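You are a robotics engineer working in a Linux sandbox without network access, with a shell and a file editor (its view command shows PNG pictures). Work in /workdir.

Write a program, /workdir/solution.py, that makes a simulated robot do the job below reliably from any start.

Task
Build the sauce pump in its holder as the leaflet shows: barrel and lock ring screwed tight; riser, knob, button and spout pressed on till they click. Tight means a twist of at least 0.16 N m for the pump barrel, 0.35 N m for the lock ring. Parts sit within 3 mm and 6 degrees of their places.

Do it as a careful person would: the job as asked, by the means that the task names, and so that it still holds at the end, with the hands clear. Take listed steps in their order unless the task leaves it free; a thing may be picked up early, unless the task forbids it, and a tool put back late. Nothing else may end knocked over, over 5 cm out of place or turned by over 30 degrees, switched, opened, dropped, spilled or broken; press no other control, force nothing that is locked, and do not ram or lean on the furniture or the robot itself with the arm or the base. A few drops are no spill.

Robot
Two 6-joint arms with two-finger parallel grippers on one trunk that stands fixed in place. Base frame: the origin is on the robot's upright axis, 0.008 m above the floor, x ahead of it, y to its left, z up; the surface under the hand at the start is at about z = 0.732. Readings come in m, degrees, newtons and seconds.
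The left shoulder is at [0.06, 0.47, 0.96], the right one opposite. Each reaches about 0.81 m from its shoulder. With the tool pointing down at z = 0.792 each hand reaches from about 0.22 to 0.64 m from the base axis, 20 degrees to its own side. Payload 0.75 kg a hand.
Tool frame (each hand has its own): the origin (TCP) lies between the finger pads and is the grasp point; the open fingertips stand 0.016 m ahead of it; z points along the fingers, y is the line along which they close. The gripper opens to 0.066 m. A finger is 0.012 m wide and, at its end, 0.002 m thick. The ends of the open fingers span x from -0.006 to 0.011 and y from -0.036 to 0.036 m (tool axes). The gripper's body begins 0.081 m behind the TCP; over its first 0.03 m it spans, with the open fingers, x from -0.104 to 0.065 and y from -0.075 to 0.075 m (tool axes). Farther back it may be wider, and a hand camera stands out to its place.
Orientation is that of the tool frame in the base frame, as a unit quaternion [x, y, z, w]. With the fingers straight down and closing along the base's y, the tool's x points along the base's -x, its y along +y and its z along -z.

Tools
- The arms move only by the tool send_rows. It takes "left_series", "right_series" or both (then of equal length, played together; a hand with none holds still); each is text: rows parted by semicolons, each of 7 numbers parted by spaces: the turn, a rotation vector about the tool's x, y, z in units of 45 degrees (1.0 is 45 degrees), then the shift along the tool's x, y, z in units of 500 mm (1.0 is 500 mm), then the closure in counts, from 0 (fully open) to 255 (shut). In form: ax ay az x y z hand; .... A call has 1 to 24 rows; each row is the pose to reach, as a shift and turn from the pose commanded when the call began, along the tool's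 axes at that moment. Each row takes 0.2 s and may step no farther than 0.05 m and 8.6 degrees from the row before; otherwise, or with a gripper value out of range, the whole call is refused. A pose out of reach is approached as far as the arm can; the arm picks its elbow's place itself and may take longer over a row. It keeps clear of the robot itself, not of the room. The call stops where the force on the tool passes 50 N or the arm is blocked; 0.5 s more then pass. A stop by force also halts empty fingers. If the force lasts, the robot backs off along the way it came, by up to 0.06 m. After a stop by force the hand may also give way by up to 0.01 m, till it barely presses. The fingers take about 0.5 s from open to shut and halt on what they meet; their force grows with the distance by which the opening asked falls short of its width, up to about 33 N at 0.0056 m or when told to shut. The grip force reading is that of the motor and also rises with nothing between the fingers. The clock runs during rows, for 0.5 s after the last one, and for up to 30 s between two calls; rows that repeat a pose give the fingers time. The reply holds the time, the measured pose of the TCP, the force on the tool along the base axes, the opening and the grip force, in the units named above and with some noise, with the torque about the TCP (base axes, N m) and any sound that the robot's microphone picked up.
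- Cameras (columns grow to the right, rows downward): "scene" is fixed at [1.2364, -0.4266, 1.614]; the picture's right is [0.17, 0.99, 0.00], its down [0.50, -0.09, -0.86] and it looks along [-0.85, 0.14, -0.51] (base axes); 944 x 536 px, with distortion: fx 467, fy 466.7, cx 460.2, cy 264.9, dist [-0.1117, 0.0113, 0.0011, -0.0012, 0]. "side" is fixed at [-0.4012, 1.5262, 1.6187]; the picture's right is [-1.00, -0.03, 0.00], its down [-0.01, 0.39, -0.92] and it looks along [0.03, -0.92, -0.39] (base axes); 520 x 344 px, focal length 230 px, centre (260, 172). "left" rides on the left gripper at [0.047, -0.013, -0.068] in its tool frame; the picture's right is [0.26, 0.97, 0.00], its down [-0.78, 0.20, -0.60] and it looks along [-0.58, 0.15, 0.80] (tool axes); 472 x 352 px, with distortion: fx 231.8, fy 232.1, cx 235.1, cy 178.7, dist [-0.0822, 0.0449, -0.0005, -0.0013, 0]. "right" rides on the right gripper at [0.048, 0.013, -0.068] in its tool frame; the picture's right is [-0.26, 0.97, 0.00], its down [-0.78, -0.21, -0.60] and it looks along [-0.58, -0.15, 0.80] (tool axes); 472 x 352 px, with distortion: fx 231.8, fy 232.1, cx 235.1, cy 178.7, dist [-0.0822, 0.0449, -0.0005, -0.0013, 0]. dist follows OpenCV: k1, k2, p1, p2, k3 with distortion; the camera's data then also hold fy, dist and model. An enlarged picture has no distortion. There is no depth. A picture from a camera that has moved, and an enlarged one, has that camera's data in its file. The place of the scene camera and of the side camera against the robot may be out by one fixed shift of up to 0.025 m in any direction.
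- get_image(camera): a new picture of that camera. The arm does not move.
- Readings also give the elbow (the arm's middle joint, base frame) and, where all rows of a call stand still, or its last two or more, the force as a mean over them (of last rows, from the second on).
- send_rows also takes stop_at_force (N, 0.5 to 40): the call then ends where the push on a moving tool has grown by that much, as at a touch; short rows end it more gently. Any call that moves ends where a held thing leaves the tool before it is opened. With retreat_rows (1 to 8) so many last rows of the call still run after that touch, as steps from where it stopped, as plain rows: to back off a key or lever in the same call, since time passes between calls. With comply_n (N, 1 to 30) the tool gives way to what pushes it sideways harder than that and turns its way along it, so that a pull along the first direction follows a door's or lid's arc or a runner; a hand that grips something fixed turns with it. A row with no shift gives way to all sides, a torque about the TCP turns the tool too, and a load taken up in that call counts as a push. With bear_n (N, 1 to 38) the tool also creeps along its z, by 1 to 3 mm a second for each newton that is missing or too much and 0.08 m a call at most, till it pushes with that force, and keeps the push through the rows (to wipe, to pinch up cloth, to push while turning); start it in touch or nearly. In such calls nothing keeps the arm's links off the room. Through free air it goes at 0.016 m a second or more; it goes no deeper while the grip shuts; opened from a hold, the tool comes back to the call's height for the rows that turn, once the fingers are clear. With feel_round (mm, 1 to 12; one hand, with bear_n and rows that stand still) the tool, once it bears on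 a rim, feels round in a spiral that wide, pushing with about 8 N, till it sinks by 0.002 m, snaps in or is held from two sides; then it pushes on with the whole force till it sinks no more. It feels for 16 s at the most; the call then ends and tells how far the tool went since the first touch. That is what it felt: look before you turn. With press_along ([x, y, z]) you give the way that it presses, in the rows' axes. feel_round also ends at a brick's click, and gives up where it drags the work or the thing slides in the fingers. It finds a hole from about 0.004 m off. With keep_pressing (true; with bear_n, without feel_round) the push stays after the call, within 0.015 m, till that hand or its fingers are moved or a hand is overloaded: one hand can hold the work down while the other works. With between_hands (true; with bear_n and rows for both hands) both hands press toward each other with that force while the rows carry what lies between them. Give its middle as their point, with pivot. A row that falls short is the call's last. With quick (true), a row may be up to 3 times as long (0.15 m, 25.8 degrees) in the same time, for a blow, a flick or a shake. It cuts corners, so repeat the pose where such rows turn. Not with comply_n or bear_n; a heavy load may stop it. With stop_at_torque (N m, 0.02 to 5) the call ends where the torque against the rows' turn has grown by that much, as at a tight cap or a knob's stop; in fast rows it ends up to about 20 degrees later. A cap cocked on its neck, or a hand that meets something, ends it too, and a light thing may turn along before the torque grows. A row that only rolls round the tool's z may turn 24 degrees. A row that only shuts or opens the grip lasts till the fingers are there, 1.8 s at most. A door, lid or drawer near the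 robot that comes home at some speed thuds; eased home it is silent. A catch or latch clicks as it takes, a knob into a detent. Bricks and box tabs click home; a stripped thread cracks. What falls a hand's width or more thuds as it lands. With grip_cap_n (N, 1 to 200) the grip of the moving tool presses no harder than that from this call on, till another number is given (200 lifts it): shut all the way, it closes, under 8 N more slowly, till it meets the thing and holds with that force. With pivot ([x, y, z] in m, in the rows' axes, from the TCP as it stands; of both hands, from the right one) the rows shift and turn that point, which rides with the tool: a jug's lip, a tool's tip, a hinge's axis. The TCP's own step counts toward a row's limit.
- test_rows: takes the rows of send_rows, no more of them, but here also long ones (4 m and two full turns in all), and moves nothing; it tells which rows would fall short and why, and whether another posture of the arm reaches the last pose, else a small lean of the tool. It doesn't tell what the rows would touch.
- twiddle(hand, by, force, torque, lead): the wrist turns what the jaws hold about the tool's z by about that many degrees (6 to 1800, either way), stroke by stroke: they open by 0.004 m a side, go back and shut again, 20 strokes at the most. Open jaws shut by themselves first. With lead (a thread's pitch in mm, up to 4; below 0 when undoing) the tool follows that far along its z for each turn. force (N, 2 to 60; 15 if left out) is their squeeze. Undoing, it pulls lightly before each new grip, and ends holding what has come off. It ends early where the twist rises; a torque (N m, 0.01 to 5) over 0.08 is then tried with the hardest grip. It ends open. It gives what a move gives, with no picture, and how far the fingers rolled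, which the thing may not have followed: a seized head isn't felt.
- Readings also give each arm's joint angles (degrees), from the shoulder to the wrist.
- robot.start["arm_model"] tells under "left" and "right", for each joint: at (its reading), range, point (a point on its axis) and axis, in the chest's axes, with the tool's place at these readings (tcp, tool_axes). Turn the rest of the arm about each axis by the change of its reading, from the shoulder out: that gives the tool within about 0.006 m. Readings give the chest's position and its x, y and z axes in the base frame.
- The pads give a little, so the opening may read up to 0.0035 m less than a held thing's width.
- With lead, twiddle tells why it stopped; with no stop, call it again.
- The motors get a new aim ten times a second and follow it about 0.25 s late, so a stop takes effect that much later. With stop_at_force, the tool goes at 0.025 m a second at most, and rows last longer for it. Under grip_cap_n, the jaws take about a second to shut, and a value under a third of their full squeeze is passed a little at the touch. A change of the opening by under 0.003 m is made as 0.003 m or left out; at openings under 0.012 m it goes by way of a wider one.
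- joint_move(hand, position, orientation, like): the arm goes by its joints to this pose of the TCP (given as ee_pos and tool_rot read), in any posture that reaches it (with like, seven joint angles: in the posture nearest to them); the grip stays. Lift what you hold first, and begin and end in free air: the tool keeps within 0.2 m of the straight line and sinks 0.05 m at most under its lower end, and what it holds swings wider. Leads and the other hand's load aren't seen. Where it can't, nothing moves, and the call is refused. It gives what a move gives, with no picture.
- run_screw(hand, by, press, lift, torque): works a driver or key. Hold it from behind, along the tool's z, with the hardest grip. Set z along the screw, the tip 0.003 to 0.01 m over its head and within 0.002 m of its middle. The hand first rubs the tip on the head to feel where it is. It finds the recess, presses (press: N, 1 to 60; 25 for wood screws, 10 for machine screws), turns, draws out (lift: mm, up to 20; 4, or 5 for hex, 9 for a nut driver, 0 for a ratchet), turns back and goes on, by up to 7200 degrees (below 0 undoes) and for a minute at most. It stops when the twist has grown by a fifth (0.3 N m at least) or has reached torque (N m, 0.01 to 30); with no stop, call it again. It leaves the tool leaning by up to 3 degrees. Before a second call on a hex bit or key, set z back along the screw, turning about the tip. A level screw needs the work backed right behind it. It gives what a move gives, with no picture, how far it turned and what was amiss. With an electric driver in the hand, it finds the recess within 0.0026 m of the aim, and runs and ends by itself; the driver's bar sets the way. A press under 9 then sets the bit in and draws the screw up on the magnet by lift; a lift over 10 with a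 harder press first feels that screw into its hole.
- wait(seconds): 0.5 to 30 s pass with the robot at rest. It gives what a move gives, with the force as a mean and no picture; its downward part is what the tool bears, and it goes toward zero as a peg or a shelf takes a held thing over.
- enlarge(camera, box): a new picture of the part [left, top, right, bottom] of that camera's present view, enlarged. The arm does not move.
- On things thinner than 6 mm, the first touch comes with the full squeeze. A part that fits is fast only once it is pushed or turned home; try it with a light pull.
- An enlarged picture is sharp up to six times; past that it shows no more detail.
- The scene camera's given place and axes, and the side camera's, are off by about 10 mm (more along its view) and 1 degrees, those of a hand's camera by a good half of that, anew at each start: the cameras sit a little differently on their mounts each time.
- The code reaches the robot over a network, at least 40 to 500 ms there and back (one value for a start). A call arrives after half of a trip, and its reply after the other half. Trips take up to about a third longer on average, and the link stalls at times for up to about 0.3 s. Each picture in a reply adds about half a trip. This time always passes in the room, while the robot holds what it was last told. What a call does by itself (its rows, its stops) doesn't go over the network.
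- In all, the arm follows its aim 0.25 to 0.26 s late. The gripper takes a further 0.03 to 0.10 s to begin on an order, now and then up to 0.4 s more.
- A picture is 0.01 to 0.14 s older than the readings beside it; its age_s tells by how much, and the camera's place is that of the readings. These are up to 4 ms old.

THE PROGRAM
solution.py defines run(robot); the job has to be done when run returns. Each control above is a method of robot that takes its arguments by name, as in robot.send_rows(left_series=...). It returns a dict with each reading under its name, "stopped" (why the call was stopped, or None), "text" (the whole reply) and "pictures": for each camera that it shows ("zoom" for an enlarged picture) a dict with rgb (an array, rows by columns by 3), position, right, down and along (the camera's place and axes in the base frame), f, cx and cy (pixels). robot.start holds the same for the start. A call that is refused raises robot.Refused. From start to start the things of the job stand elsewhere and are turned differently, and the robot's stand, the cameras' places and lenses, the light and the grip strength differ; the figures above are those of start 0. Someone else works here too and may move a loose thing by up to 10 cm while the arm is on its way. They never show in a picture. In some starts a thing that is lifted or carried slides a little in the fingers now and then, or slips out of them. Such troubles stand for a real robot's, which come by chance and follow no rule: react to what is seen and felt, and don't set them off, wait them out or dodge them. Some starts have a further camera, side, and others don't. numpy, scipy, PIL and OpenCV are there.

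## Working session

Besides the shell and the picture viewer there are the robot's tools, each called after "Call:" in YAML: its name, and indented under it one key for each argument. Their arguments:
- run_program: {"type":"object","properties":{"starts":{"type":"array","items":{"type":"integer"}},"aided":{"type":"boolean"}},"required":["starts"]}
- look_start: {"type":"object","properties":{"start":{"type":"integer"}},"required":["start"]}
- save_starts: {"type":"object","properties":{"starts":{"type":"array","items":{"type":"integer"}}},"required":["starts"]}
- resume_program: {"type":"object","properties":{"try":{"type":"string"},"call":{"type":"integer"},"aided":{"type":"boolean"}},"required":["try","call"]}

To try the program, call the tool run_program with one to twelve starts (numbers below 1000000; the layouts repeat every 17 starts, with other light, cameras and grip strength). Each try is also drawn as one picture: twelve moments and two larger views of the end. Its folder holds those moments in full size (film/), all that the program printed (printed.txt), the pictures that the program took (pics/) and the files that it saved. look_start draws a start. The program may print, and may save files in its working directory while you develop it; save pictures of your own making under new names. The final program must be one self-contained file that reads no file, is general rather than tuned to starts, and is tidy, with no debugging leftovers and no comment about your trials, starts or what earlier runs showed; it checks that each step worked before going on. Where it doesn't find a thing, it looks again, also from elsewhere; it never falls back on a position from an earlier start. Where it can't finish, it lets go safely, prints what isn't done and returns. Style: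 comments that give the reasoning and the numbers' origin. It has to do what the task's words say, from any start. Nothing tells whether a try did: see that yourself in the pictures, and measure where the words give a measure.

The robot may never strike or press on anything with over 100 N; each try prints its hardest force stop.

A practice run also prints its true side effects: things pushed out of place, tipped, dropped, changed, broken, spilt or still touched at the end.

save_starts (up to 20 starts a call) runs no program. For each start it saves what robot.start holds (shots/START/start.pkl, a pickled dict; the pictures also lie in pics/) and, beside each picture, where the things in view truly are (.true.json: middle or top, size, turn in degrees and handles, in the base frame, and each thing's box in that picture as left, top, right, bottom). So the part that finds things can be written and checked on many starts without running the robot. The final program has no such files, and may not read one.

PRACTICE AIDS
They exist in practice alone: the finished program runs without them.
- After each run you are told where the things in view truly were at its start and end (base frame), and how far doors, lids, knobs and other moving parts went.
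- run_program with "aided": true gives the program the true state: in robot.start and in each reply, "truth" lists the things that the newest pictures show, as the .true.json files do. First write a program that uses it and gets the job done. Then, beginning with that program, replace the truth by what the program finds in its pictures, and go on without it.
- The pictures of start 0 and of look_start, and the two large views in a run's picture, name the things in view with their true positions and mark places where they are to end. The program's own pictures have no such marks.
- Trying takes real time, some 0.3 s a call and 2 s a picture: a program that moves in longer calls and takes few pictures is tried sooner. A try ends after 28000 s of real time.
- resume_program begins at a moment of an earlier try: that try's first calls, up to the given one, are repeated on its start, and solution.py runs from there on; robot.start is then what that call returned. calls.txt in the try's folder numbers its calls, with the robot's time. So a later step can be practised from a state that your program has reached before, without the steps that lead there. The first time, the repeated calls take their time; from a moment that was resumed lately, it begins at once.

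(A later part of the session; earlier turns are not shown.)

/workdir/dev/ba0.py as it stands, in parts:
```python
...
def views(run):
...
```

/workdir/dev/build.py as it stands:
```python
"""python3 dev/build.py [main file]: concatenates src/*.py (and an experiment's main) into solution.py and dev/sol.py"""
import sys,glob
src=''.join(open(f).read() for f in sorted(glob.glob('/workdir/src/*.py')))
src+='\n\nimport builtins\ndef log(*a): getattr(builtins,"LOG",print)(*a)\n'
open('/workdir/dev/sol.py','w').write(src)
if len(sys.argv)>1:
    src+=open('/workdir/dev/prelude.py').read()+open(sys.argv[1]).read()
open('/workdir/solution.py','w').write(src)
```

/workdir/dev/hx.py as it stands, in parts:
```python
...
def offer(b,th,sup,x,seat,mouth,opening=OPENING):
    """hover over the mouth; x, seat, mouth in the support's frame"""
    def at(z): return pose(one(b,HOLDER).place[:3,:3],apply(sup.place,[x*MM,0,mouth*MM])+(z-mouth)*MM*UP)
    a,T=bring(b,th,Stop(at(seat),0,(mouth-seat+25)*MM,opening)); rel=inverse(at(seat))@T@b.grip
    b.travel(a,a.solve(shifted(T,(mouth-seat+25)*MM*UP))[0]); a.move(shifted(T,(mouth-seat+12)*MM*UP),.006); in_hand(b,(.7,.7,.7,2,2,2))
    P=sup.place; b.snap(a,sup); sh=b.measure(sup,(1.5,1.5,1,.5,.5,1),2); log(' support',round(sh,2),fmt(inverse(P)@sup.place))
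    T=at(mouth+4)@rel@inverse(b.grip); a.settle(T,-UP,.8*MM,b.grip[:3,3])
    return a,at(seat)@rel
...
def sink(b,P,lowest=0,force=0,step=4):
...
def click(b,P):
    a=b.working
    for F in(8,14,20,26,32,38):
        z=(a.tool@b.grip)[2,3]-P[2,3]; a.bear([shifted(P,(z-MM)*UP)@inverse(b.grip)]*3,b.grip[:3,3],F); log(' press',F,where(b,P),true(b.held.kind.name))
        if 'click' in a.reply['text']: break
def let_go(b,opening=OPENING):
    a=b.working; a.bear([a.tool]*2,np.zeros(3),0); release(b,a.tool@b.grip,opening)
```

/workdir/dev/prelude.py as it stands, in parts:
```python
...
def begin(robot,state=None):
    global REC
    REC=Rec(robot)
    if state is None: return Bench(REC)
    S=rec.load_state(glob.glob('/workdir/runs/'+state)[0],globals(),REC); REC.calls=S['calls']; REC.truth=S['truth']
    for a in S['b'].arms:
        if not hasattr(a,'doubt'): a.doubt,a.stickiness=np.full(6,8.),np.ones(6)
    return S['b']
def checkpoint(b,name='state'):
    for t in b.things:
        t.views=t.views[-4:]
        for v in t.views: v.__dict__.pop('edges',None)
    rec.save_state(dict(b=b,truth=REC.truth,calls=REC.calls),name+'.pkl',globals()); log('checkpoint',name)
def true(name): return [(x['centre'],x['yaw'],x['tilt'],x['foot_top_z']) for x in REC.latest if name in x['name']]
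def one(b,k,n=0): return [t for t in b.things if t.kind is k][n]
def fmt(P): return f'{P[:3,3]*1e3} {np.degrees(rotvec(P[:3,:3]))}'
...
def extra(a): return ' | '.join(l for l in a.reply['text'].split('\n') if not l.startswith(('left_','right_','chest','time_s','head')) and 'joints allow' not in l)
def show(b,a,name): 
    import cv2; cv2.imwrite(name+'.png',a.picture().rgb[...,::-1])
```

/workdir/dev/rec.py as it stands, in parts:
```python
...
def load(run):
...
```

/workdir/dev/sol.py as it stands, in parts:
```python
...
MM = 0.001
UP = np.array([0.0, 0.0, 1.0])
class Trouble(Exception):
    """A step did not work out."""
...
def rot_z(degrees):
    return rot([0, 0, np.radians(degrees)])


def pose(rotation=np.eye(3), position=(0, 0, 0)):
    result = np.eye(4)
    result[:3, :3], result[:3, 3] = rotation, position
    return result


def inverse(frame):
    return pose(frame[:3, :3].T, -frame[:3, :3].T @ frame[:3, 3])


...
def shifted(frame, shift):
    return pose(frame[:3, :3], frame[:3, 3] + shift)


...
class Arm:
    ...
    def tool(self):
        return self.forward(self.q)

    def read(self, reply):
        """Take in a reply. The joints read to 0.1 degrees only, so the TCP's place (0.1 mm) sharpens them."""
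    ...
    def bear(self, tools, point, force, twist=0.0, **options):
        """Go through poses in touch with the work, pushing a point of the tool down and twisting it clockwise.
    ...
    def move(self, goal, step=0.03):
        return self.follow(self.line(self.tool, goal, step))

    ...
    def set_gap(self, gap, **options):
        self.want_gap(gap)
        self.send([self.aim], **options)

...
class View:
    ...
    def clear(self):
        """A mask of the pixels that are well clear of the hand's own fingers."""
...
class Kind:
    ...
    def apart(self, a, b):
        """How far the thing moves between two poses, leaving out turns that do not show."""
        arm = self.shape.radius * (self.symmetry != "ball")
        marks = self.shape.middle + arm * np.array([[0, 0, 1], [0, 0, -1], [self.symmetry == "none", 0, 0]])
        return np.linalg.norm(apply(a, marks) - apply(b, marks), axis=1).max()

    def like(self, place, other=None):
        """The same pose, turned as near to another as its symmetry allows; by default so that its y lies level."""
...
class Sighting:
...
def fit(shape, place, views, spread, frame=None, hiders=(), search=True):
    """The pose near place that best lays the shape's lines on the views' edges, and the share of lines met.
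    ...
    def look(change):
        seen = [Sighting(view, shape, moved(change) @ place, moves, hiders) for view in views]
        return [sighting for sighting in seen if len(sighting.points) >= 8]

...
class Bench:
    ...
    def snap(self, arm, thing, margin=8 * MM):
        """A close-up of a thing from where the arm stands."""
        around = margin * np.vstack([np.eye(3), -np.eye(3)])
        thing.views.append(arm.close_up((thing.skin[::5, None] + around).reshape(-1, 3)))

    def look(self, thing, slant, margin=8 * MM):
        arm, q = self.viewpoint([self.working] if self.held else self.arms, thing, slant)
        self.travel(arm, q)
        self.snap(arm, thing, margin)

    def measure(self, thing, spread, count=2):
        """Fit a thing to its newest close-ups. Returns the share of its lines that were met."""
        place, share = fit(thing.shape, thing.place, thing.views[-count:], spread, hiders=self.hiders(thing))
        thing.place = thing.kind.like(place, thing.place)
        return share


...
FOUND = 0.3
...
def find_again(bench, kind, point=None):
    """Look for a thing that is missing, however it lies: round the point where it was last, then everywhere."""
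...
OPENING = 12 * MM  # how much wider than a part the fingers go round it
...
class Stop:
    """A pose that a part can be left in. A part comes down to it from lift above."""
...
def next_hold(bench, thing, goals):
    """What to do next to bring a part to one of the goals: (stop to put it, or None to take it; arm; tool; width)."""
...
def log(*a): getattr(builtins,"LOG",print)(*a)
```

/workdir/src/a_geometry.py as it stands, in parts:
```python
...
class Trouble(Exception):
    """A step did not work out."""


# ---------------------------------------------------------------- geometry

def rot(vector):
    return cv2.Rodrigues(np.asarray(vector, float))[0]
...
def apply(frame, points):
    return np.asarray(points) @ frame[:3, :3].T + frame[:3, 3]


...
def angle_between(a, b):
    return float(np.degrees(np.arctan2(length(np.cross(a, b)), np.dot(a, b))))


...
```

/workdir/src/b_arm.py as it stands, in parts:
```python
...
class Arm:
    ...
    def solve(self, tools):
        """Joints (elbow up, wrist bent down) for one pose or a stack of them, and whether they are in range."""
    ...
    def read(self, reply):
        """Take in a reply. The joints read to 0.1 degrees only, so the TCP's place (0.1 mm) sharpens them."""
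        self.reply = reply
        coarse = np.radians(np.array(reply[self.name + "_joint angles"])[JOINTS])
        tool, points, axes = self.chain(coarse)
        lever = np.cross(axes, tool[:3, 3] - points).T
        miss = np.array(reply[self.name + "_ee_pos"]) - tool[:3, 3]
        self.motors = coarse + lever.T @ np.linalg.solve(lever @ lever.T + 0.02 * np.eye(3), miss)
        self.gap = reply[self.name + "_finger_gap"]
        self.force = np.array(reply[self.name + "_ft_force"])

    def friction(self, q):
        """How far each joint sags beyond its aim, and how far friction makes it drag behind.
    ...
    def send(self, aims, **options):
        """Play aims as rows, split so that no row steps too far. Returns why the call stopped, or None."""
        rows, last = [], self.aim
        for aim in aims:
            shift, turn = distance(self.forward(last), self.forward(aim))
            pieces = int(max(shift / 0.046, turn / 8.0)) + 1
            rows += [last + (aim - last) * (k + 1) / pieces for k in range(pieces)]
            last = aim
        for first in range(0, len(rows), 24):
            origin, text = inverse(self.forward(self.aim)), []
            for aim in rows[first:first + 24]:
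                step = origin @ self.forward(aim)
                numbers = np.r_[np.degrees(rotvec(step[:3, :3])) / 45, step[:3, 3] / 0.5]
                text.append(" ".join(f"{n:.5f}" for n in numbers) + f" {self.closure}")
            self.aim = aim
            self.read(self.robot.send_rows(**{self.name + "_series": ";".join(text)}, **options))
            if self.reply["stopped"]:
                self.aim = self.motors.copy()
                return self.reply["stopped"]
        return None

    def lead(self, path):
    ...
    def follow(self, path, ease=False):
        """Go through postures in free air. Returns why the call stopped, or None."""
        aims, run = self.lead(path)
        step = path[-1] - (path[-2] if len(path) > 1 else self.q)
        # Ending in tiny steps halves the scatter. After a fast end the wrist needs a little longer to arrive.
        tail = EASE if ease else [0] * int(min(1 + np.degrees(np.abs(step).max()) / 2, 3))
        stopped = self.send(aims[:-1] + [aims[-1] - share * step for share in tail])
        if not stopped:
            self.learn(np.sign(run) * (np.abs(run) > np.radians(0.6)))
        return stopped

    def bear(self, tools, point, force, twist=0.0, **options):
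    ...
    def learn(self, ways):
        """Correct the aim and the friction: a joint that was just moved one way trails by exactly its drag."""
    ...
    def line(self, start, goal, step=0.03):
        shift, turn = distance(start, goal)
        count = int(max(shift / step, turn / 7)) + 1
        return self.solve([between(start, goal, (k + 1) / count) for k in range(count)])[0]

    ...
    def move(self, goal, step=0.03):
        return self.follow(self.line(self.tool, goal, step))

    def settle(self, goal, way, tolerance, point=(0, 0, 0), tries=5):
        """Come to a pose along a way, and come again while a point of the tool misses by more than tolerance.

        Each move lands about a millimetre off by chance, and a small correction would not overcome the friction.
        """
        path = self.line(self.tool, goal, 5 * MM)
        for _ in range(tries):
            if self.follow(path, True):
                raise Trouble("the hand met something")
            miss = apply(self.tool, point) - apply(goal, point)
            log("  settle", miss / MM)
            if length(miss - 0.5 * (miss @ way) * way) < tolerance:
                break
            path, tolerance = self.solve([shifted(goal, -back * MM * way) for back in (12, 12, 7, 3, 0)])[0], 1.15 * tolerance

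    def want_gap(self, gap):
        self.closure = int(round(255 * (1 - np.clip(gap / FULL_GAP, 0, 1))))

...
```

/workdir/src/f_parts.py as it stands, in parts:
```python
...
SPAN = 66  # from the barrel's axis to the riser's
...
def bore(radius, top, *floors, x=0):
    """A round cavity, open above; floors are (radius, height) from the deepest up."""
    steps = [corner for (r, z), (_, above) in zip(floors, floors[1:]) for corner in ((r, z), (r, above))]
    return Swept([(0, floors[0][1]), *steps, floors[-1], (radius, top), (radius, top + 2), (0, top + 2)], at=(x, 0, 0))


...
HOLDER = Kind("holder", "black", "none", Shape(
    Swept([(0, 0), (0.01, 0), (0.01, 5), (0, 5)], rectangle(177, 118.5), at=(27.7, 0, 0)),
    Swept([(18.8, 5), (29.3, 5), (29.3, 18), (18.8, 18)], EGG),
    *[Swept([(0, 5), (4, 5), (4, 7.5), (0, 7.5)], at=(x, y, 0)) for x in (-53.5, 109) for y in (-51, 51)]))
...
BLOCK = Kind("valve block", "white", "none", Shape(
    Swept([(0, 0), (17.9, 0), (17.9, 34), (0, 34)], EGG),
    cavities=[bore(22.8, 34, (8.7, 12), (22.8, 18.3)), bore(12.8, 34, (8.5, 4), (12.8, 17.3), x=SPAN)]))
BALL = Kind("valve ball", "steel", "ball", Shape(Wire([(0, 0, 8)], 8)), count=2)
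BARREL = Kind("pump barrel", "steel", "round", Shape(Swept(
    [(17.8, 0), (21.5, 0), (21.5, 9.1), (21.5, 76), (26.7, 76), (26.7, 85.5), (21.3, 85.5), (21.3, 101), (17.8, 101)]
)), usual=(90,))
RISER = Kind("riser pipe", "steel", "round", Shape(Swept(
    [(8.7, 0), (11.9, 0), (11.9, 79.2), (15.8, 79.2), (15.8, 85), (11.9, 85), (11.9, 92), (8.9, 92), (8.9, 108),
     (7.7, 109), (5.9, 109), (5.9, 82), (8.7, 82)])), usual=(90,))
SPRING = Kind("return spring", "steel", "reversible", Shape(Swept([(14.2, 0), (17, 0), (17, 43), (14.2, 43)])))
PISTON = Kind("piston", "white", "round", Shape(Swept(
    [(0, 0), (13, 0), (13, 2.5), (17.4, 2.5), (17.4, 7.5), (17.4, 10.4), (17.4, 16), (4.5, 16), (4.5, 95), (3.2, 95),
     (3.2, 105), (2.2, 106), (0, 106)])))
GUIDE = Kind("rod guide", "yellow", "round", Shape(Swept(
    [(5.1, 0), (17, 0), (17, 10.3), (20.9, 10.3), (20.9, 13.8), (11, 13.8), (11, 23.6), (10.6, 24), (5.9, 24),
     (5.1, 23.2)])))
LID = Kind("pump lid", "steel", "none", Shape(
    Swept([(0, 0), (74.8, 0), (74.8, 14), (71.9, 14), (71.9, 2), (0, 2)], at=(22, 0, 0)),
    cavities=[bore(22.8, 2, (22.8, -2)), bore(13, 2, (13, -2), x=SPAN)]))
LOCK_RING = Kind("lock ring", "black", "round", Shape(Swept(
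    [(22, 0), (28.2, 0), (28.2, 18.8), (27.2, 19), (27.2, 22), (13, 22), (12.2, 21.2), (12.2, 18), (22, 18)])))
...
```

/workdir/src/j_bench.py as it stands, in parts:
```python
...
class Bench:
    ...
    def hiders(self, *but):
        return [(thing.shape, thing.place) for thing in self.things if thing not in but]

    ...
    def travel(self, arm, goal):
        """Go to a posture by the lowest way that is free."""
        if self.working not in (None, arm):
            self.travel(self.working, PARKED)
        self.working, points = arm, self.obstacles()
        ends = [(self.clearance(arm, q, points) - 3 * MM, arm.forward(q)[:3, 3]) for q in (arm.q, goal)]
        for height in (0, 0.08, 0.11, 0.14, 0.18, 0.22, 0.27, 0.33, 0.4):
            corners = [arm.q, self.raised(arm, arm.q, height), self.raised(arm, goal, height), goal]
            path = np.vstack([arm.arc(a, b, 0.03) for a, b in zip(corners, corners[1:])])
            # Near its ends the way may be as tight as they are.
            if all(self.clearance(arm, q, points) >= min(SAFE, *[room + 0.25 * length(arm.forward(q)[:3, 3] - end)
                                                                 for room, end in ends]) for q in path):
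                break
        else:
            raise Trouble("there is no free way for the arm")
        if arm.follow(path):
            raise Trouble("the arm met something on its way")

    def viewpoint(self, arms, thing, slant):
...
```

```bash
cd /workdir && grep -v settle runs/028_start17/log.txt | head -24 | cut -c1-230; cat dev/rec.py | head -40; python3 -c "
import json,glob
d=json.load(open(glob.glob('start0/pics/000_scene*.true.json')[0])) if glob.glob('start0/pics/000_scene*.true.json') else json.load(open(glob.glob('shots/17/*scene*.true.json')[0] if glob.glob('shots/17/*scene*.true.json') else glob.glob('shots/*/pics/*scene*.true.json')[0]))
for t in (d if isinstance(d,list) else d.get('things',d)): print(t['name'],t.get('size'),t.get('tilt'))
"
```

```text
[237] 0.49440169953357893 [ 1.03 -0.4  25.93] [  0.15  -0.49 -30.  ]
[238] 0.6824732116463801 [ 0.12 -0.41  4.41] [-0.36 -0.25  0.02]
[238] plan riser pipe 3.7
[238] hold right lean 27 [ 0.55 -0.05  0.76] pick [ 45.  61.  52. -20.  45.  44.]
[243]  hover 0.5 [-1.61 -0.45 -0.71] [ 0.14  0.12 -0.  ]
[246]  gap 0.0173 0.0178 32.7 [0.47 0.8  0.44] [ 0.32  0.15 -0.02]
[248]  in hand 0.44 [-0.17  0.75  1.19] [ 0.44 -0.81  0.78] 0.017
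[248] plan riser pipe 3.1
[248] hold right lean 61 [ 0.47 -0.    0.86] goal [ 65.  57.  57. -67.  69. -75.]
[252]  in hand 0.51 [ 0.06  0.   -0.03] [-0.37 -1.03 -0.71] 0.017
[253]  support 0.67 [-1.04 -0.32  0.36] [ 0.17 -0.12 -0.21]
[260]  sink  (0.2 -0.9 15.7 F0) (1.4 0.1 15.6 F4) (1.4 0.5 15.7 F4) (1.5 0.9 15.7 F4) (1.4 0.8 15.7 F5) [([0.475, -0.007, 0.825], 169.0, 2, [0.77, 0.88])]
[261]  press 8 [ 1.66  0.54 15.8 ] [ 0.17 -0.47 -0.03] F [ 0.3  2.6 11.7] M [0.14, -0.15, 0.06] gap 0.017 t 601.8  [([0.475, -0.007, 0.825], 169.0, 2, [0.77, 0.88])]
[262]  press 14 [ 1.78  0.62 15.79] [ 0.26 -0.47 -0.09] F [-1.   0.7 14.4] M [0.1, -0.27, -0.01] gap 0.017 t 603.1  [([0.475, -0.007, 0.825], 169.0, 2, [0.77, 0.88])]
[263]  press 20 [ 1.93  0.36 15.78] [ 0.24 -0.46 -0.09] F [-0.3  4.  21.3] M [0.01, -0.23, -0.16] gap 0.017 t 604.3  [([0.475, -0.007, 0.825], 169.0, 2, [0.77, 0.88])]
[264]  press 26 [ 1.9   0.39 15.72] [ 0.32 -0.44 -0.14] F [ 0.8  2.  25.3] M [0.07, -0.36, 0.08] gap 0.017 t 605.5  [([0.475, -0.008, 0.825], 169.0, 2, [0.77, 0.88])]
[265]  press 32 [ 1.91  0.05 15.7 ] [ 0.27 -0.37 -0.17] F [-0.7 -1.5 29.7] M [0.11, -0.42, 0.07] gap 0.017 t 606.7  [([0.475, -0.008, 0.825], 169.0, 2, [0.77, 0.88])]
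[266]  press 38 [ 1.59 -0.33 15.29] [ 0.17 -0.27 -0.18] F [-3.  -3.7 35.2] M [0.09, -0.53, -0.01] gap 0.017 t 607.9  [([0.475, -0.008, 0.825], 169.0, 2, [0.77, 0.88])]
[268]  released 
[270]  after 0.12 [ 0.17 -3.68  1.74] [-0.83 -0.51  0.  ] foot 39.0 [([0.458, -0.009, 0.816], 167.0, 19, [0.758, 0.874])] 
[270] checkpoint riser
[270] plan return spring 1.6
[270] hold left lean 12 [0.58 0.17 0.77] pick [ 27.  58.  52.   9.  61. 136.]
[276]  hover 0.39 [ 0.74  0.15 -0.98] [ 0.8  -0.77 -0.  ]
"""Development only: a robot wrapper that logs every call and reply."""
import pickle, numpy as np, cv2
class Rec:
    def __init__(s, robot):
        s._r=robot; s.start=robot.start; s.Refused=robot.Refused
        s._f=open('log.pkl','wb'); s.calls=-1; s.truth=[]; s.now=0; s._put('start',{},robot.start)
    def _put(s,name,kw,r):
        r=dict(r); s.calls+=1; s.now=r.get('time_s',s.now)
        new=r.get('truth') or []
        s.latest=new or getattr(s,'latest',[])
        for x in new:
            same=[t for t in s.truth if t['name']==x['name'] and not any(t is n for n in new)]
            near=[t for t in same if np.linalg.norm(np.array(t['centre'])-x['centre'])<.006]
            drop=near if x['name'] in('valve ball','portion ring') else same
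            s.truth=[t for t in s.truth if not any(t is d for d in drop)]+[x]
        if r.get('pictures'):
            r['pictures']={c:{**p,'rgb':cv2.imencode('.png',p['rgb'])[1]} for c,p in r['pictures'].items()}
        pickle.dump((name,kw,r),s._f); s._f.flush()
    def note(s,tag,**kw):
        pickle.dump(('note',dict(tag=tag,**kw),{}),s._f); s._f.flush()
    def __getattr__(s,name):
        def f(**kw):
            r=getattr(s._r,name)(**kw); s._put(name,kw,r); return r
        return f
def load(run):
    import glob
    p=run if '/' in str(run) else glob.glob(f'/workdir/runs/{int(run):03d}_*')[0]
    out=[]
    with open(p+'/log.pkl','rb') as f:
        while True:
            try: n,kw,r=pickle.load(f)
            except Exception: break
            for c,pic in (r.get('pictures') or {}).items(): pic['rgb']=cv2.imdecode(pic['rgb'],cv2.IMREAD_COLOR)
            out.append((n,kw,r))
    return out

def _names(G):
    out={}
    def add(k,v):
        if isinstance(v,type) and v.__module__==G['Arm'].__module__ or type(v).__name__ in('Shape','Kind'): out.setdefault(k,v)
valve block [0.112, 0.056, 0.034] 0
valve ball [0.016, 0.016, 0.016] 0
valve ball [0.016, 0.016, 0.016] 0
return spring [0.034, 0.034, 0.045] 0
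piston [0.035, 0.035, 0.106] 0
rod guide [0.042, 0.042, 0.024] 0
pump lid [0.15, 0.15, 0.014] 0
portion ring [0.024, 0.024, 0.009] 0
portion ring [0.024, 0.024, 0.009] 0
pump barrel [0.054, 0.054, 0.101] 86
riser pipe [0.032, 0.032, 0.109] 84
lock ring [0.057, 0.057, 0.022] 0
pump knob [0.042, 0.042, 0.023] 0
colour button [0.026, 0.026, 0.015] 0
spout [0.069, 0.027, 0.034] 90
drying board [0.21, 0.09, 0.022] 0
```

```bash
cd /workdir && python3 - <<'E'
import re
p='src/f_parts.py'; s=open(p).read()
s=s.replace("bore(22.8, 34, (8.7, 12), (22.8, 18.3)), bore(12.8, 34, (8.5, 4), (12.8, 17.3), x=SPAN)","bore(22.8, 34, (8.7, 12), (22.8, 18.3)), bore(12.8, 34, (8.7, 12), (12.8, 18.3), x=SPAN)")
s=s.replace("[(14.2, 0), (17, 0), (17, 43), (14.2, 43)]","[(14.2, 0), (17, 0), (17, 44), (14.2, 44)]")
open(p,'w').write(s)
p='dev/hx.py'; s=open(p).read()
s+='''
def feed(b,P,lowest,stop=None,most=25):
    """sink with pecking until the foot is below lowest (mm over P)"""
    a=b.working
    def h(): return ((a.tool@b.grip)[2,3]-P[2,3])/MM
    Q=P
    for _ in range(5):
        z=sink(b,Q,lowest-8 if stop is None else stop)
        if z<lowest: break
        o=''
        for k in range(most):
            off=rot_z(137.5*k)@[.45*MM*k**.5,0,0]; Q=shifted(P,off)
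            a.bear([shifted(Q,(z+u)*MM*UP)@inverse(b.grip) for u in(4,6,6,4,2.5,1.5,.7,0,-.7,-1.4,-2.1,-2.8,-3.5)],b.grip[:3,3],0)
            d=(inverse(P)@a.tool@b.grip)[:3,3]*1e3; o+=f' ({d[0]:.1f} {d[1]:.1f} {d[2]:.1f} F{a.force[2]:.0f}){extra(a)}'
            if h()<z-1.5: break
        log(' peck',o,true(b.held.kind.name))
        if h()>=z-1.5: raise Trouble('stuck')
    return Q
'''
open(p,'w').write(s)
E
cat dev/hx.py > dev/exp_d.py; cat >> dev/exp_d.py <<'E'
def run(robot):
    b=begin(robot,'027_start17/seated.pkl'); H=one(b,HOLDER); B=one(b,BLOCK); th=C=one(b,BARREL); a=b.working; O=np.zeros(3)
    for t in(.3,.5,.6): a.bear([a.tool@pose(rot_z(.5))]*3,O,15,t)
    a.bear([a.tool]*2,O,0); a.set_gap(.066); a.move(shifted(a.tool,.06*UP)); C.place=shifted(C.place,-.004*UP); C.views=[]; b.snap(a,C); b.look(C,50); b.measure(C,(2,2,2,1,1,1))
    b.snap(b.working,B); b.measure(B,(1,1,1,.5,.5,2),1)
    a,P=offer(b,one(b,RISER),B,66,22,34); log(true('riser')); P=feed(b,P,8); click(b,P); let_go(b); checkpoint(b,'riser')
    a,P=offer(b,one(b,SPRING),C,0,74,101,.006); feed(b,P,15,2); let_go(b,.006); checkpoint(b,'spring'); b.things.remove(one(b,SPRING))
    a,P=offer(b,one(b,PISTON),C,0,45,101); feed(b,P,3); let_go(b); checkpoint(b,'piston'); R=one(b,PISTON)
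    a,P=offer(b,one(b,GUIDE),R,0,46,106); feed(b,P,7); let_go(b); checkpoint(b,'guide')
    a,P=offer(b,one(b,LID),R,0,40.5,106); log(true('lid')); show(b,a,'lid'); checkpoint(b,'lid0'); feed(b,P,3); let_go(b); checkpoint(b,'lid')
    a,P=offer(b,one(b,LOCK_RING),R,0,47,106); feed(b,P,3); let_go(b); checkpoint(b,'lock')
E
python3 dev/build.py dev/exp_d.py
```

```text
(no output)
```

Call:
resume_program:
  try: "027_start17"
  call: 228
  aided: true

```text
start 17: the program crashed; ended at 581 s after 22 calls; force stops 0; side effects: none; picture: runs/029_start17/film.png
truly, at the start (base frame, m): valve block middle [0.311, 0.306, 0.749], turned 107.0 degrees; valve ball middle [0.617, -0.13, 0.74], turned 30.0 degrees; valve ball middle [0.635, -0.217, 0.74], turned -135.0 degrees; return spring middle [0.582, 0.163, 0.754], turned 159.0 degrees; piston middle [0.398, -0.056, 0.785], turned -65.0 degrees; rod guide middle [0.35, 0.151, 0.744], turned 177.0 degrees; pump lid middle [0.369, -0.186, 0.739], turned -90.0 degrees; portion ring middle [0.447, -0.294, 0.736], turned -92.0 degrees; pump barrel middle [0.31, 0.05, 0.757], turned -131.0 degrees; riser pipe middle [0.59, -0.04, 0.747], turned 12.0 degrees; lock ring middle [0.484, 0.354, 0.743], turned -135.0 degrees; pump knob middle [0.324, -0.052, 0.743], turned -128.0 degrees; colour button middle [0.645, -0.374, 0.739], turned 115.0 degrees; spout middle [0.619, -0.291, 0.746], turned -27.0 degrees; drying board middle [0.553, -0.225, 0.743], turned -86.0 degrees
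truly, at the end (base frame, m): valve block middle [0.472, 0.03, 0.754], turned -88.0 degrees; valve ball middle [0.473, -0.007, 0.757], turned 161.0 degrees; return spring middle [0.582, 0.163, 0.754], turned 159.0 degrees; piston middle [0.398, -0.056, 0.785], turned -65.0 degrees; rod guide middle [0.35, 0.151, 0.744], turned 177.0 degrees; pump lid middle [0.369, -0.186, 0.739], turned -90.0 degrees; pump barrel middle [0.471, 0.058, 0.809], turned 61.0 degrees; riser pipe middle [0.603, -0.093, 0.746], turned 119.0 degrees; lock ring middle [0.484, 0.354, 0.743], turned -135.0 degrees; pump knob middle [0.324, -0.052, 0.743], turned -128.0 degrees; spout middle [0.619, -0.291, 0.746], turned -27.0 degrees; drying board middle [0.553, -0.225, 0.743], turned -86.0 degrees; pump leaflet middle [0.798, 0.024, 0.864], turned -87.0 degrees
Traceback (most recent call last):
  File "solution.py", line 1655, in run
    a,P=offer(b,one(b,RISER),B,66,22,34); log(true('riser')); P=feed(b,P,8); click(b,P); let_go(b); checkpoint(b,'riser')
        ~~~~~^^^^^^^^^^^^^^^^^^^^^^^^^^^
  File "solution.py", line 1610, in offer
    b.travel(a,a.solve(shifted(T,(mouth-seat+25)*MM*UP))[0]); a.move(shifted(T,(mouth-seat+12)*MM*UP),.006); in_hand(b,(.7,.7,.7,2,2,2))
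    ~~~~~~~~^^^^^^^^^^^^^^^^^^^^^^^^^^^^^^^^^^^^^^^^^^^^^^^^
  File "solution.py", line 1194, in travel
    raise Trouble("the arm met something on its way")
<run_path>.Trouble: the arm met something on its way
```

```bash
cd /workdir && grep -v "settle\|plan\|hover\| gap \|released" $(ls -d runs/*|tail -1)/log.txt | cut -c1-420; grep "press" $(ls -d runs/*|tail -1)/log.txt | cut -c1-260
```

```text
[238] hold right lean 27 [ 0.55 -0.05  0.76] pick [ 45.  61.  52. -20.  45.  44.]
[249]  in hand 0.45 [-0.58  0.77  0.81] [ 0.36 -0.87  0.63] 0.0173
[249] hold right lean 61 [ 0.47 -0.    0.86] goal [ 65.  56.  57. -67.  69. -75.]
```

```bash
cd /workdir && cat > tmp/last.py <<'E'
import sys; sys.path.insert(0,'dev')
import rec,glob
run=sys.argv[1]; n=int(sys.argv[2])
L=rec.load(glob.glob(f'/workdir/runs/{run}*')[0])
for nm,kw,r in L[-n:]:
    rows=[len(v.split(';')) for k,v in kw.items() if 'series' in k]
    print(nm,rows,repr(r.get('stopped')),r.get('time_s'),[ (r.get(s+'_ee_pos'),r.get(s+'_finger_gap'),r.get(s+'_ft_force')) for s in('left','right') if s+'_series' in kw], [l for l in r.get('text','').split('\n') if not l.startswith(('left_','right_','chest','time_s','head')) and 'joints allow' not in l])
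E
python3 tmp/last.py 029 5; cat runs/029*/printed.txt | head -5
```

```text
send_rows [13] None 575.6 [([0.5448, -0.0513, 0.7577], 0.0292, [-8.5, -7.7, 2.1])] []
send_rows [1] None 576.6 [([0.5448, -0.0507, 0.7576], 0.0173, [-9.0, -9.6, 2.2])] []
send_rows [4] None 578.0 [([0.5421, -0.0524, 0.7912], 0.0173, [-1.1, -0.6, -3.9])] []
enlarge [] None None [] ['2.38 times; it has an f, cx and cy of its own']
send_rows [24] 'stopped in row 4 (right hand): the held thing left the tool; the commanded pose is now the measured one' 580.5 [([0.5507, -0.0466, 0.8789], 0.0, [5.7, 5.5, 1.0])] ['stopped in row 4 (right hand): the held thing left the tool; the commanded pose is now the measured one']
Traceback (most recent call last):
```

```bash
cd /workdir && python3 - <<'E'
p='src/a_geometry.py'; s=open(p).read()
s=s.replace('''    """A step did not work out."""
''','''    """A step did not work out."""


class Lost(Trouble):
    """A part is not where it was thought to be."""
''')
open(p,'w').write(s)
p='src/b_arm.py'; s=open(p).read()
s=s.replace('''                self.aim = self.motors.copy()
                return''','''                self.aim = self.motors.copy()
                if "left the tool" in self.reply["stopped"]:
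                    raise Lost("it slipped out of the fingers")
                return''')
s=s.replace('''        """Go through postures in free air. Returns why the call stopped, or None."""''','''        """Go through postures in free air."""''')
s=s.replace('''        stopped = self.send(aims[:-1] + [aims[-1] - share * step for share in tail])
        if not stopped:
            self.learn(np.sign(run) * (np.abs(run) > np.radians(0.6)))
        return stopped
''','''        if self.send(aims[:-1] + [aims[-1] - share * step for share in tail]):
            raise Trouble("the arm met something")
        self.learn(np.sign(run) * (np.abs(run) > np.radians(0.6)))
''')
s=s.replace("        return self.follow(self.line(self.tool, goal, step))","        self.follow(self.line(self.tool, goal, step))")
s=s.replace('''            if self.follow(path, True):
                raise Trouble("the hand met something")
''','''            self.follow(path, True)
''')
s=s.replace('''        self.force = np.array(reply[self.name + "_ft_force"])
''','''        self.force = np.array(reply[self.name + "_ft_force"])
        self.moment = np.array(reply[self.name + "_moment"])
''')
open(p,'w').write(s)
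p='src/j_bench.py'; s=open(p).read()
s=s.replace('''        if arm.follow(path):
            raise Trouble("the arm met something on its way")
''','''        arm.follow(path)
''')
open(p,'w').write(s)
E
cat > src/m_handle.py <<'E'


# ---------------------------------------------------------------- handling parts

def drawn_back(tool, by):
    return tool @ pose(position=[0, 0, -by])


def measure_grip(bench):
    """See how the held part lies in the fingers, where it may have slid."""
    arm, thing = bench.working, bench.held
    thing.place, thing.views = arm.tool @ bench.grip, []
    bench.snap(arm, thing)
    tool = thing.views[-1].tool
    (place, share), (slid, its_share) = (
        fit(thing.shape, tool @ bench.grip, thing.views, spread, tool, bench.hiders(thing))
        for spread in ((1.2, 1.2, 1.2, 2, 2, 2), (4, 1, 4, 3, 9, 3)))
    if its_share > share + 0.05:
        place, share = slid, its_share
    grip = inverse(tool) @ thing.kind.like(place, tool @ bench.grip)
    log(" in hand", round(share, 2), round(its_share, 2), fmt(grip @ inverse(bench.grip)), arm.gap)
    if share < 0.8 * FOUND:
        raise (Lost if arm.gap < 1 * MM else Trouble)("it does not show in the fingers as it should")
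    bench.grip, thing.place = grip, arm.tool @ grip


def take(bench, thing, arm, tool, width):
    """Pick a part up, unless a last look shows that it lies too far off for this hold."""
    planned = thing.place
    arm.want_gap(width + OPENING)
    bench.travel(arm, arm.solve(drawn_back(tool, 40 * MM))[0])
    bench.snap(arm, thing)
    share = bench.measure(thing, (3, 3, 0.8, 1, 1, 3), 1)
    log(" hover", round(share, 2), fmt(inverse(planned) @ thing.place))
    if share < FOUND:
        raise Lost("it is no longer there")
    if thing.kind.apart(planned, thing.place) > 5 * MM:
        return
    tool = thing.place @ inverse(planned) @ tool
    arm.settle(tool, tool[:3, 2], 1.6 * MM)
    # The closing fingers centre the part between them.
    grip = shifted(inverse(arm.tool) @ thing.place, [0, -(inverse(arm.tool) @ tool)[1, 3], 0])
    arm.set_gap(0)
    log(" gap", arm.gap, round(width, 4))
    # The pads give by up to 3.5 mm.
    if not max(width - 4.5 * MM, 0.5 * MM) < arm.gap < width + 1.5 * MM:
        arm.set_gap(width + OPENING)
        raise Lost("the fingers missed it")
    bench.held, bench.grip, bench.width = thing, grip, width
    arm.move(shifted(arm.tool, 30 * MM * UP), 10 * MM)
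    measure_grip(bench)


def height_over(bench, place):
    return (bench.working.tool @ bench.grip)[2, 3] - place[2, 3]


def glide(bench, place, heights, force=0):
    """Take the held part through these heights over a place. Returns the height that it gets to."""
    tools = [shifted(place, height * UP) @ inverse(bench.grip) for height in heights]
    if bench.working.bear(tools, bench.grip[:3, 3], force):
        raise Trouble("it met something hard")
    trace(bench, place)
    return height_over(bench, place)


def sink(bench, place, lowest):
    """Lower the held part over a place until it rests, or is down to lowest. Returns its height.

    The arm gives by 1 mm for 2 N, so a step of 4 mm that is blocked presses lightly and shows as a lag.
    """
    height, stalls = height_over(bench, place), 0
    while height > lowest and stalls < 2:
        step = min(4 * MM, height - lowest + 2 * MM) - stalls * 1 * MM
        before, height = height, glide(bench, place, height - step * np.array([0.4, 0.7, 0.85, 0.94, 0.98, 1]), 4 * stalls)
        stalls = stalls + 1 if before - height < 0.8 * MM else 0
    trace()
    return height


def peck(bench, place, rim):
    """Find the opening for a part that rests on a rim at this height. Returns the place where it went in.

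    It is lifted and set down on the points of a sunflower spiral: sliding it would drag the loose parts along.
    """
    for k in range(30):
        spot = shifted(place, rot_z(137.5 * k) @ [0.45 * MM * np.sqrt(k), 0, 0])
        if glide(bench, spot, rim + MM * np.array([4, 6, 6, 4, 2.5, 1.5, 0.7, 0, -0.7, -1.4, -2.1, -2.8, -3.5])) < rim - 1.5 * MM:
            trace()
            return spot
    trace()
    raise Trouble("it does not go in")


def feed(bench, place, within, lowest):
    """Lower the held part past all rims, until it is within this height of its place. Returns the line it took."""
    spot = place
    while (height := sink(bench, spot, lowest)) > within:
        spot = peck(bench, place, height)
    return spot


def let_go(bench, opening=OPENING):
    arm, thing = bench.working, bench.held
    arm.bear([arm.tool] * 2, np.zeros(3), 0)
    thing.place, thing.views, bench.held = arm.tool @ bench.grip, [], None
    arm.set_gap(bench.width + opening)
    arm.move(drawn_back(arm.tool, 40 * MM), 8 * MM)


def hover(bench, place, height):
    """Carry the held part to this height over a place. Returns False if it has slid so that the hold is no good."""
    arm, before = bench.working, bench.grip
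    bench.travel(arm, arm.solve(shifted(place, height * UP) @ inverse(bench.grip))[0])
    measure_grip(bench)
    return bench.held.kind.apart(before, bench.grip) < 3 * MM


def bring(bench, thing, goals):
    """Get a part to hover over one of the goals, by way of stopovers if need be. Returns its pose at that goal."""
    for _ in range(12):
        stop, arm, tool, width = next_hold(bench, thing, goals)
        log("hold", arm.name, "lean", round(angle_between(tool[:3, 2], -UP)), tool[:3, 3],
            "pick" if stop is None else "goal" if stop in goals else "put", np.degrees(arm.solve(tool)[0]).round())
        if stop is None:
            take(bench, thing, arm, tool, width)
            continue
        place = tool @ bench.grip
        if hover(bench, place, stop.lift):
            if stop in goals:
                return place
            sink(bench, place, -3 * MM)
            let_go(bench)
    raise Trouble("it keeps shifting")
E
cat >> dev/prelude.py <<'E'
_tr=[]
def trace(b=None,P=None):
    if b is None:
        log(' path',' '.join(_tr)); _tr.clear(); return
    a=b.working; d=((a.tool@b.grip)[:3,3]-P[:3,3])*1e3
    _tr.append(f'({d[0]:.1f} {d[1]:.1f} {d[2]:.1f} F{a.force[2]:.0f}){extra(a)}')
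E
cat > dev/hx.py <<'E'
def get(b,kind,goal,n=0):
    th=one(b,kind,n)
    for _ in range(4):
        try: return bring(b,th,[goal])
        except Lost as e:
            log('LOST',e); a=b.working; p=apply(a.tool@b.grip,th.shape.middle) if b.held else th.middle; b.held=None; b.things.remove(th); a.want_gap(.066); a.move(drawn_back(a.tool,.03)); th=find_again(b,kind,p); log('found',th.middle,true(kind.name))
def offer(b,kind,sup,x,seat,mouth,opening=OPENING,n=0,up=0):
    def at(z): return pose(one(b,HOLDER).place[:3,:3],apply(sup.place,[x*MM,0,mouth*MM])+(z-mouth)*MM*UP)
    P=get(b,kind,Stop(at(seat+up),0,(mouth-seat-up+22)*MM,opening),n); rel=inverse(at(seat+up))@P; a=b.working
    a.move(at(mouth+10)@rel@inverse(b.grip),.006)
    P=sup.place; b.snap(a,sup); sh=b.measure(sup,(1.5,1.5,.5,.3,.3,1),1); log(' support',round(sh,2),fmt(inverse(P)@sup.place),true(kind.name))
    a.settle(at(mouth+4)@rel@inverse(b.grip),-UP,.8*MM,b.grip[:3,3])
    return at(seat)@rel
def click(b,P):
    a=b.working
    for F in(6,9,12,15,18,22,26,32,38):
        z=glide(b,P,[height_over(b,P)-MM]*3,F)
        if 'click' in a.reply['text']: break
    trace(); log(' F',F,true(b.held.kind.name))
def done(b,opening=OPENING):
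    a,th=b.working,b.held; let_go(b,opening); P=th.place; b.snap(a,th); sh=b.measure(th,(2,2,3,2,2,2)); log(' after',round(sh,2),fmt(inverse(P)@th.place),'foot',round((P[2,3]-b.table)*1e3,1),round((th.place[2,3]-b.table)*1e3,1),true(th.kind.name),extra(a))
E
cat dev/hx.py > dev/exp_d.py; cat >> dev/exp_d.py <<'E'
def run(robot):
    b=begin(robot,'027_start17/seated.pkl'); H=one(b,HOLDER); B=one(b,BLOCK); th=C=one(b,BARREL); a=b.working; O=np.zeros(3)
    for t in(.3,.5,.6): a.bear([a.tool@pose(rot_z(.5))]*3,O,15,t)
    a.bear([a.tool]*2,O,0); a.set_gap(.066); a.move(shifted(a.tool,.06*UP)); C.place=shifted(C.place,-.004*UP); C.views=[]; b.snap(a,C); b.look(C,50); b.measure(C,(2,2,2,1,1,1))
    b.snap(b.working,B); b.measure(B,(1,1,1,.5,.5,2),1)
    P=offer(b,RISER,B,66,22,34); P=feed(b,P,.008,0); click(b,P); done(b); checkpoint(b,'riser')
    P=offer(b,SPRING,C,0,74,101,.006); feed(b,P,.015,.002); done(b,.006); checkpoint(b,'spring'); b.things.remove(one(b,SPRING))
    P=offer(b,PISTON,C,0,45,101); feed(b,P,.003,-.003); done(b); checkpoint(b,'piston'); R=one(b,PISTON)
    P=offer(b,GUIDE,R,0,46,106,up=4); feed(b,P,.007,-.003); done(b); checkpoint(b,'guide')
    P=offer(b,LID,R,0,40.5,106); show(b,b.working,'lid'); checkpoint(b,'lid0'); feed(b,P,.003,-.003); measure_grip(b); done(b); checkpoint(b,'lid')
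    P=offer(b,LOCK_RING,R,0,47,106); feed(b,P,.003,-.003); done(b); checkpoint(b,'lock')
E
python3 dev/build.py dev/exp_d.py
```

```text
(no output)
```

Call:
resume_program:
  try: "027_start17"
  call: 228
  aided: true

```text
start 17: the program crashed; ended at 893 s after 163 calls; force stops 0; side effects: sp guide is still touched; picture: runs/030_start17/film.png
truly, at the start (base frame, m): valve block middle [0.311, 0.306, 0.749], turned 107.0 degrees; valve ball middle [0.617, -0.13, 0.74], turned 30.0 degrees; valve ball middle [0.635, -0.217, 0.74], turned -135.0 degrees; return spring middle [0.582, 0.163, 0.754], turned 159.0 degrees; piston middle [0.398, -0.056, 0.785], turned -65.0 degrees; rod guide middle [0.35, 0.151, 0.744], turned 177.0 degrees; pump lid middle [0.369, -0.186, 0.739], turned -90.0 degrees; portion ring middle [0.447, -0.294, 0.736], turned -92.0 degrees; pump barrel middle [0.31, 0.05, 0.757], turned -131.0 degrees; riser pipe middle [0.59, -0.04, 0.747], turned 12.0 degrees; lock ring middle [0.484, 0.354, 0.743], turned -135.0 degrees; pump knob middle [0.324, -0.052, 0.743], turned -128.0 degrees; colour button middle [0.645, -0.374, 0.739], turned 115.0 degrees; spout middle [0.619, -0.291, 0.746], turned -27.0 degrees; drying board middle [0.553, -0.225, 0.743], turned -86.0 degrees
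truly, at the end (base frame, m): valve block middle [0.473, 0.029, 0.754], turned -88.0 degrees; return spring middle [0.471, 0.058, 0.781], turned 141.0 degrees; piston middle [0.471, 0.057, 0.857], turned -118.0 degrees; rod guide middle [0.477, 0.051, 0.923], turned -92.0 degrees; pump lid middle [0.369, -0.186, 0.739], turned -90.0 degrees; portion ring middle [0.251, -0.091, 0.736], turned 17.0 degrees; portion ring middle [0.447, -0.294, 0.736], turned -92.0 degrees; pump barrel middle [0.471, 0.057, 0.809], turned 61.0 degrees; riser pipe middle [0.474, -0.008, 0.813], turned -73.0 degrees; lock ring middle [0.484, 0.354, 0.743], turned -135.0 degrees; pump knob middle [0.324, -0.052, 0.743], turned -128.0 degrees; spout middle [0.619, -0.291, 0.746], turned -27.0 degrees; pump leaflet middle [0.798, 0.024, 0.864], turned -87.0 degrees; drying board middle [0.553, -0.225, 0.743], turned -86.0 degrees; ham rose middle [0.41, -0.617, 0.744], turned -105.0 degrees; ham rose middle [0.474, -0.613, 0.744], turned 110.0 degrees
Traceback (most recent call last):
  File "solution.py", line 1758, in run
    P=offer(b,GUIDE,R,0,46,106,up=4); feed(b,P,.007,-.003); done(b); checkpoint(b,'guide')
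                                      ~~~~^^^^^^^^^^^^^^^^
  File "solution.py", line 1653, in feed
    spot = peck(bench, place, height)
  File "solution.py", line 1646, in peck
    raise Trouble("it does not go in")
<run_path>.Trouble: it does not go in
```

```bash
cd /workdir && grep -v "settle\|plan\|hover\| gap \|released" $(ls -d runs/*|tail -1)/log.txt | cut -c1-520
```

```text
[238] hold right lean 27 [ 0.55 -0.05  0.76] pick [ 45.  61.  52. -20.  45.  44.]
[247]  in hand 0.45 0.45 [ 0.3   0.74 -0.08] [-0.17 -0.32 -0.29] 0.017
[247] hold right lean 61 [ 0.48 -0.01  0.86] goal [32. 55. 59. 67. 67. 74.]
[250]  in hand 0.48 0.48 [-0.22 -0.03  0.45] [-0.34 -0.99 -0.6 ] 0.017
[252]  support 0.59 [-1.54  0.68  0.1 ] [ 0.01  0.13 -0.24] [([0.472, -0.01, 0.832], -73.0, 1, [0.777, 0.886])]
[260]  path (0.9 0.2 14.4 F1) (0.4 -0.2 12.6 F1) (1.0 0.3 12.6 F4) (1.0 0.3 12.6 F6)
[269]  path (1.6 1.0 12.5 F3) (1.5 1.1 12.6 F4) (1.2 0.6 12.5 F3) (1.3 0.1 12.5 F3) (0.3 0.2 12.8 F3) (1.6 1.1 12.6 F1) (0.5 1.2 12.9 F6) (1.2 0.9 12.7 F2) (0.3 -0.0 10.2 F2)
[273]  path (-0.4 -0.5 5.3 F0) (-0.2 -0.1 2.1 F2) (-0.0 0.3 2.0 F5) (0.0 0.3 2.0 F7)
[282]  path (0.1 0.2 1.9 F8) (0.1 0.2 1.9 F10) (0.2 0.2 1.9 F14) (0.1 0.1 1.9 F15) (0.0 0.3 1.8 F19) (0.3 0.6 1.7 F24) (0.2 0.7 1.8 F24) (-0.1 -0.2 0.9 F29)heard: snap (-0.0 -0.2 1.0 F31)
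[282]  F 38 [([0.473, -0.008, 0.813], -73.0, 0, [0.759, 0.868])]
[286]  after 0.52 [-0.9   1.53  0.11] [ 0.4   0.55 -0.  ] foot 26.1 26.2 [([0.473, -0.008, 0.813], -73.0, 0, [0.759, 0.868])] 
[286] checkpoint riser
[286] hold left lean 12 [0.58 0.17 0.77] pick [ 27.  58.  52.   9.  61. 136.]
[295]  in hand 0.51 0.53 [-0.54  0.07  1.15] [-0.05 -2.79 -0.  ] 0.0316
[295] hold left lean 13 [0.47 0.06 0.88] goal [ 42.  45.  57.   9.  69. 132.]
[297]  in hand 0.56 0.54 [ 0.61  0.27 -0.26] [ 0.07 -1.26  0.02] 0.0316
[299]  support 0.39 [-1.08 -0.91 -0.22] [-0.04  0.04 -0.  ] [([0.47, 0.057, 0.894], 140.0, 3, [0.871, 0.918])]
[304]  path (0.3 0.2 25.7 F2) (1.6 -0.8 23.7 F7) (2.7 -1.1 23.7 F11) (2.0 -1.1 23.6 F12)
[305]  path (-0.3 1.3 15.6 F0)
[310]  path (1.0 0.3 13.0 F1) (1.0 0.2 10.9 F3) (0.8 0.1 7.8 F2) (0.2 0.8 3.3 F2) (0.3 0.6 -0.4 F1)
[314]  after 0.54 [-2.6  -2.21 -9.39] [-0.49 -0.3  -0.  ] foot 98.6 89.2 [([0.472, 0.057, 0.781], 140.0, 0, [0.759, 0.804])] 
[314] checkpoint spring
[314] hold left lean 20 [ 0.4  -0.05  0.82] pick [ 59.  53.  54. -10.  56.  28.]
[321]  in hand 0.57 0.57 [-0.36 -0.19  0.49] [-0.61  0.44  0.23] 0.0078
[321] hold left lean 21 [0.47 0.06 0.89] goal [ 40.  41.  62.  17.  64. -54.]
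[323]  in hand 0.52 0.53 [-0.    0.17  0.39] [ 0.17  0.04 -0.06] 0.0078
[325]  support 0.45 [-0.09  1.7   0.3 ] [ 0.21  0.26 -0.  ] [([0.47, 0.059, 0.92], -117.0, 0, [0.867, 0.973])]
[341]  path (-0.0 0.9 53.3 F1) (0.5 0.4 48.6 F2) (0.4 0.3 44.7 F2) (0.5 0.2 40.9 F2) (0.6 0.8 38.0 F2) (0.1 0.0 34.6 F2) (0.2 0.7 28.8 F2) (0.3 0.4 22.6 F2) (-0.0 0.6 17.7 F1) (0.0 0.5 13.8 F2) (-0.3 0.9 6.4 F2) (-0.2 0.6 1.2 F3) (1.2 -1.0 -0.1 F12) (1.2 -1.1 -0.1 F6) (0.2 -0.6 -0.3 F8)
[345]  after 0.55 [ 0.05 -0.83 -1.16] [-0.22  1.72 -0.  ] foot 70.1 68.9 [([0.471, 0.057, 0.857], -117.0, 0, [0.804, 0.91])] 
[345] checkpoint piston
[345] hold left lean 10 [0.36 0.15 0.76] pick [43. 37. 96. 11. 52. 54.]
[351]  in hand 0.67 0.66 [ 0.13  0.04 -0.29] [ 0.26 -0.15  0.05] 0.0204
[351] hold left lean 10 [0.47 0.06 0.88] goal [ 43.  45.  55.   5.  71. 150.]
[353]  in hand 0.67 0.67 [-0.04 -0.01 -0.13] [0.12 0.2  0.02] 0.0204
[355]  support 0.05 [5.08 1.82 0.03] [ 0.1 -0.1 -0. ] [([0.472, 0.053, 0.931], -93.0, 0, [0.919, 0.943])]
[361]  path (-0.8 0.1 61.7 F-1) (0.7 -1.6 61.8 F14) (-0.1 -0.2 61.8 F7)
[391]  path (0.0 -0.5 62.0 F-0) (0.6 -1.0 64.0 F2) (0.8 -0.5 61.8 F-1) (0.4 -0.5 61.7 F2) (0.8 -0.8 61.7 F5) (0.2 -0.3 61.8 F1) (0.7 -1.0 62.5 F2) (-0.2 0.0 61.6 F-0) (1.0 -0.7 61.8 F4) (-0.1 0.1 61.8 F-1) (0.4 -0.5 61.7 F3) (0.4 -1.2 61.7 F-0) (0.6 -0.8 61.8 F4) (0.5 0.0 61.7 F2) (1.0 -0.3 61.9 F2) (-0.4 -0.9 61.6 F3) (0.9 -0.0 62.1 F2) (-0.2 -0.7 61.8 F2) (0.0 -0.2 61.7 F-2) (1.5 0.2 63.2 F2) (0.6 -0.0 61.7 F2) (0.8 -0.2 61.7 F0) (-0.2 -0.6 61.9 F0) (0.3 0.4 61.8 F2) (0.3 -0.0 61.6 F4) (0.2 -0.6 61.7 F2) (0.3 -1.
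```

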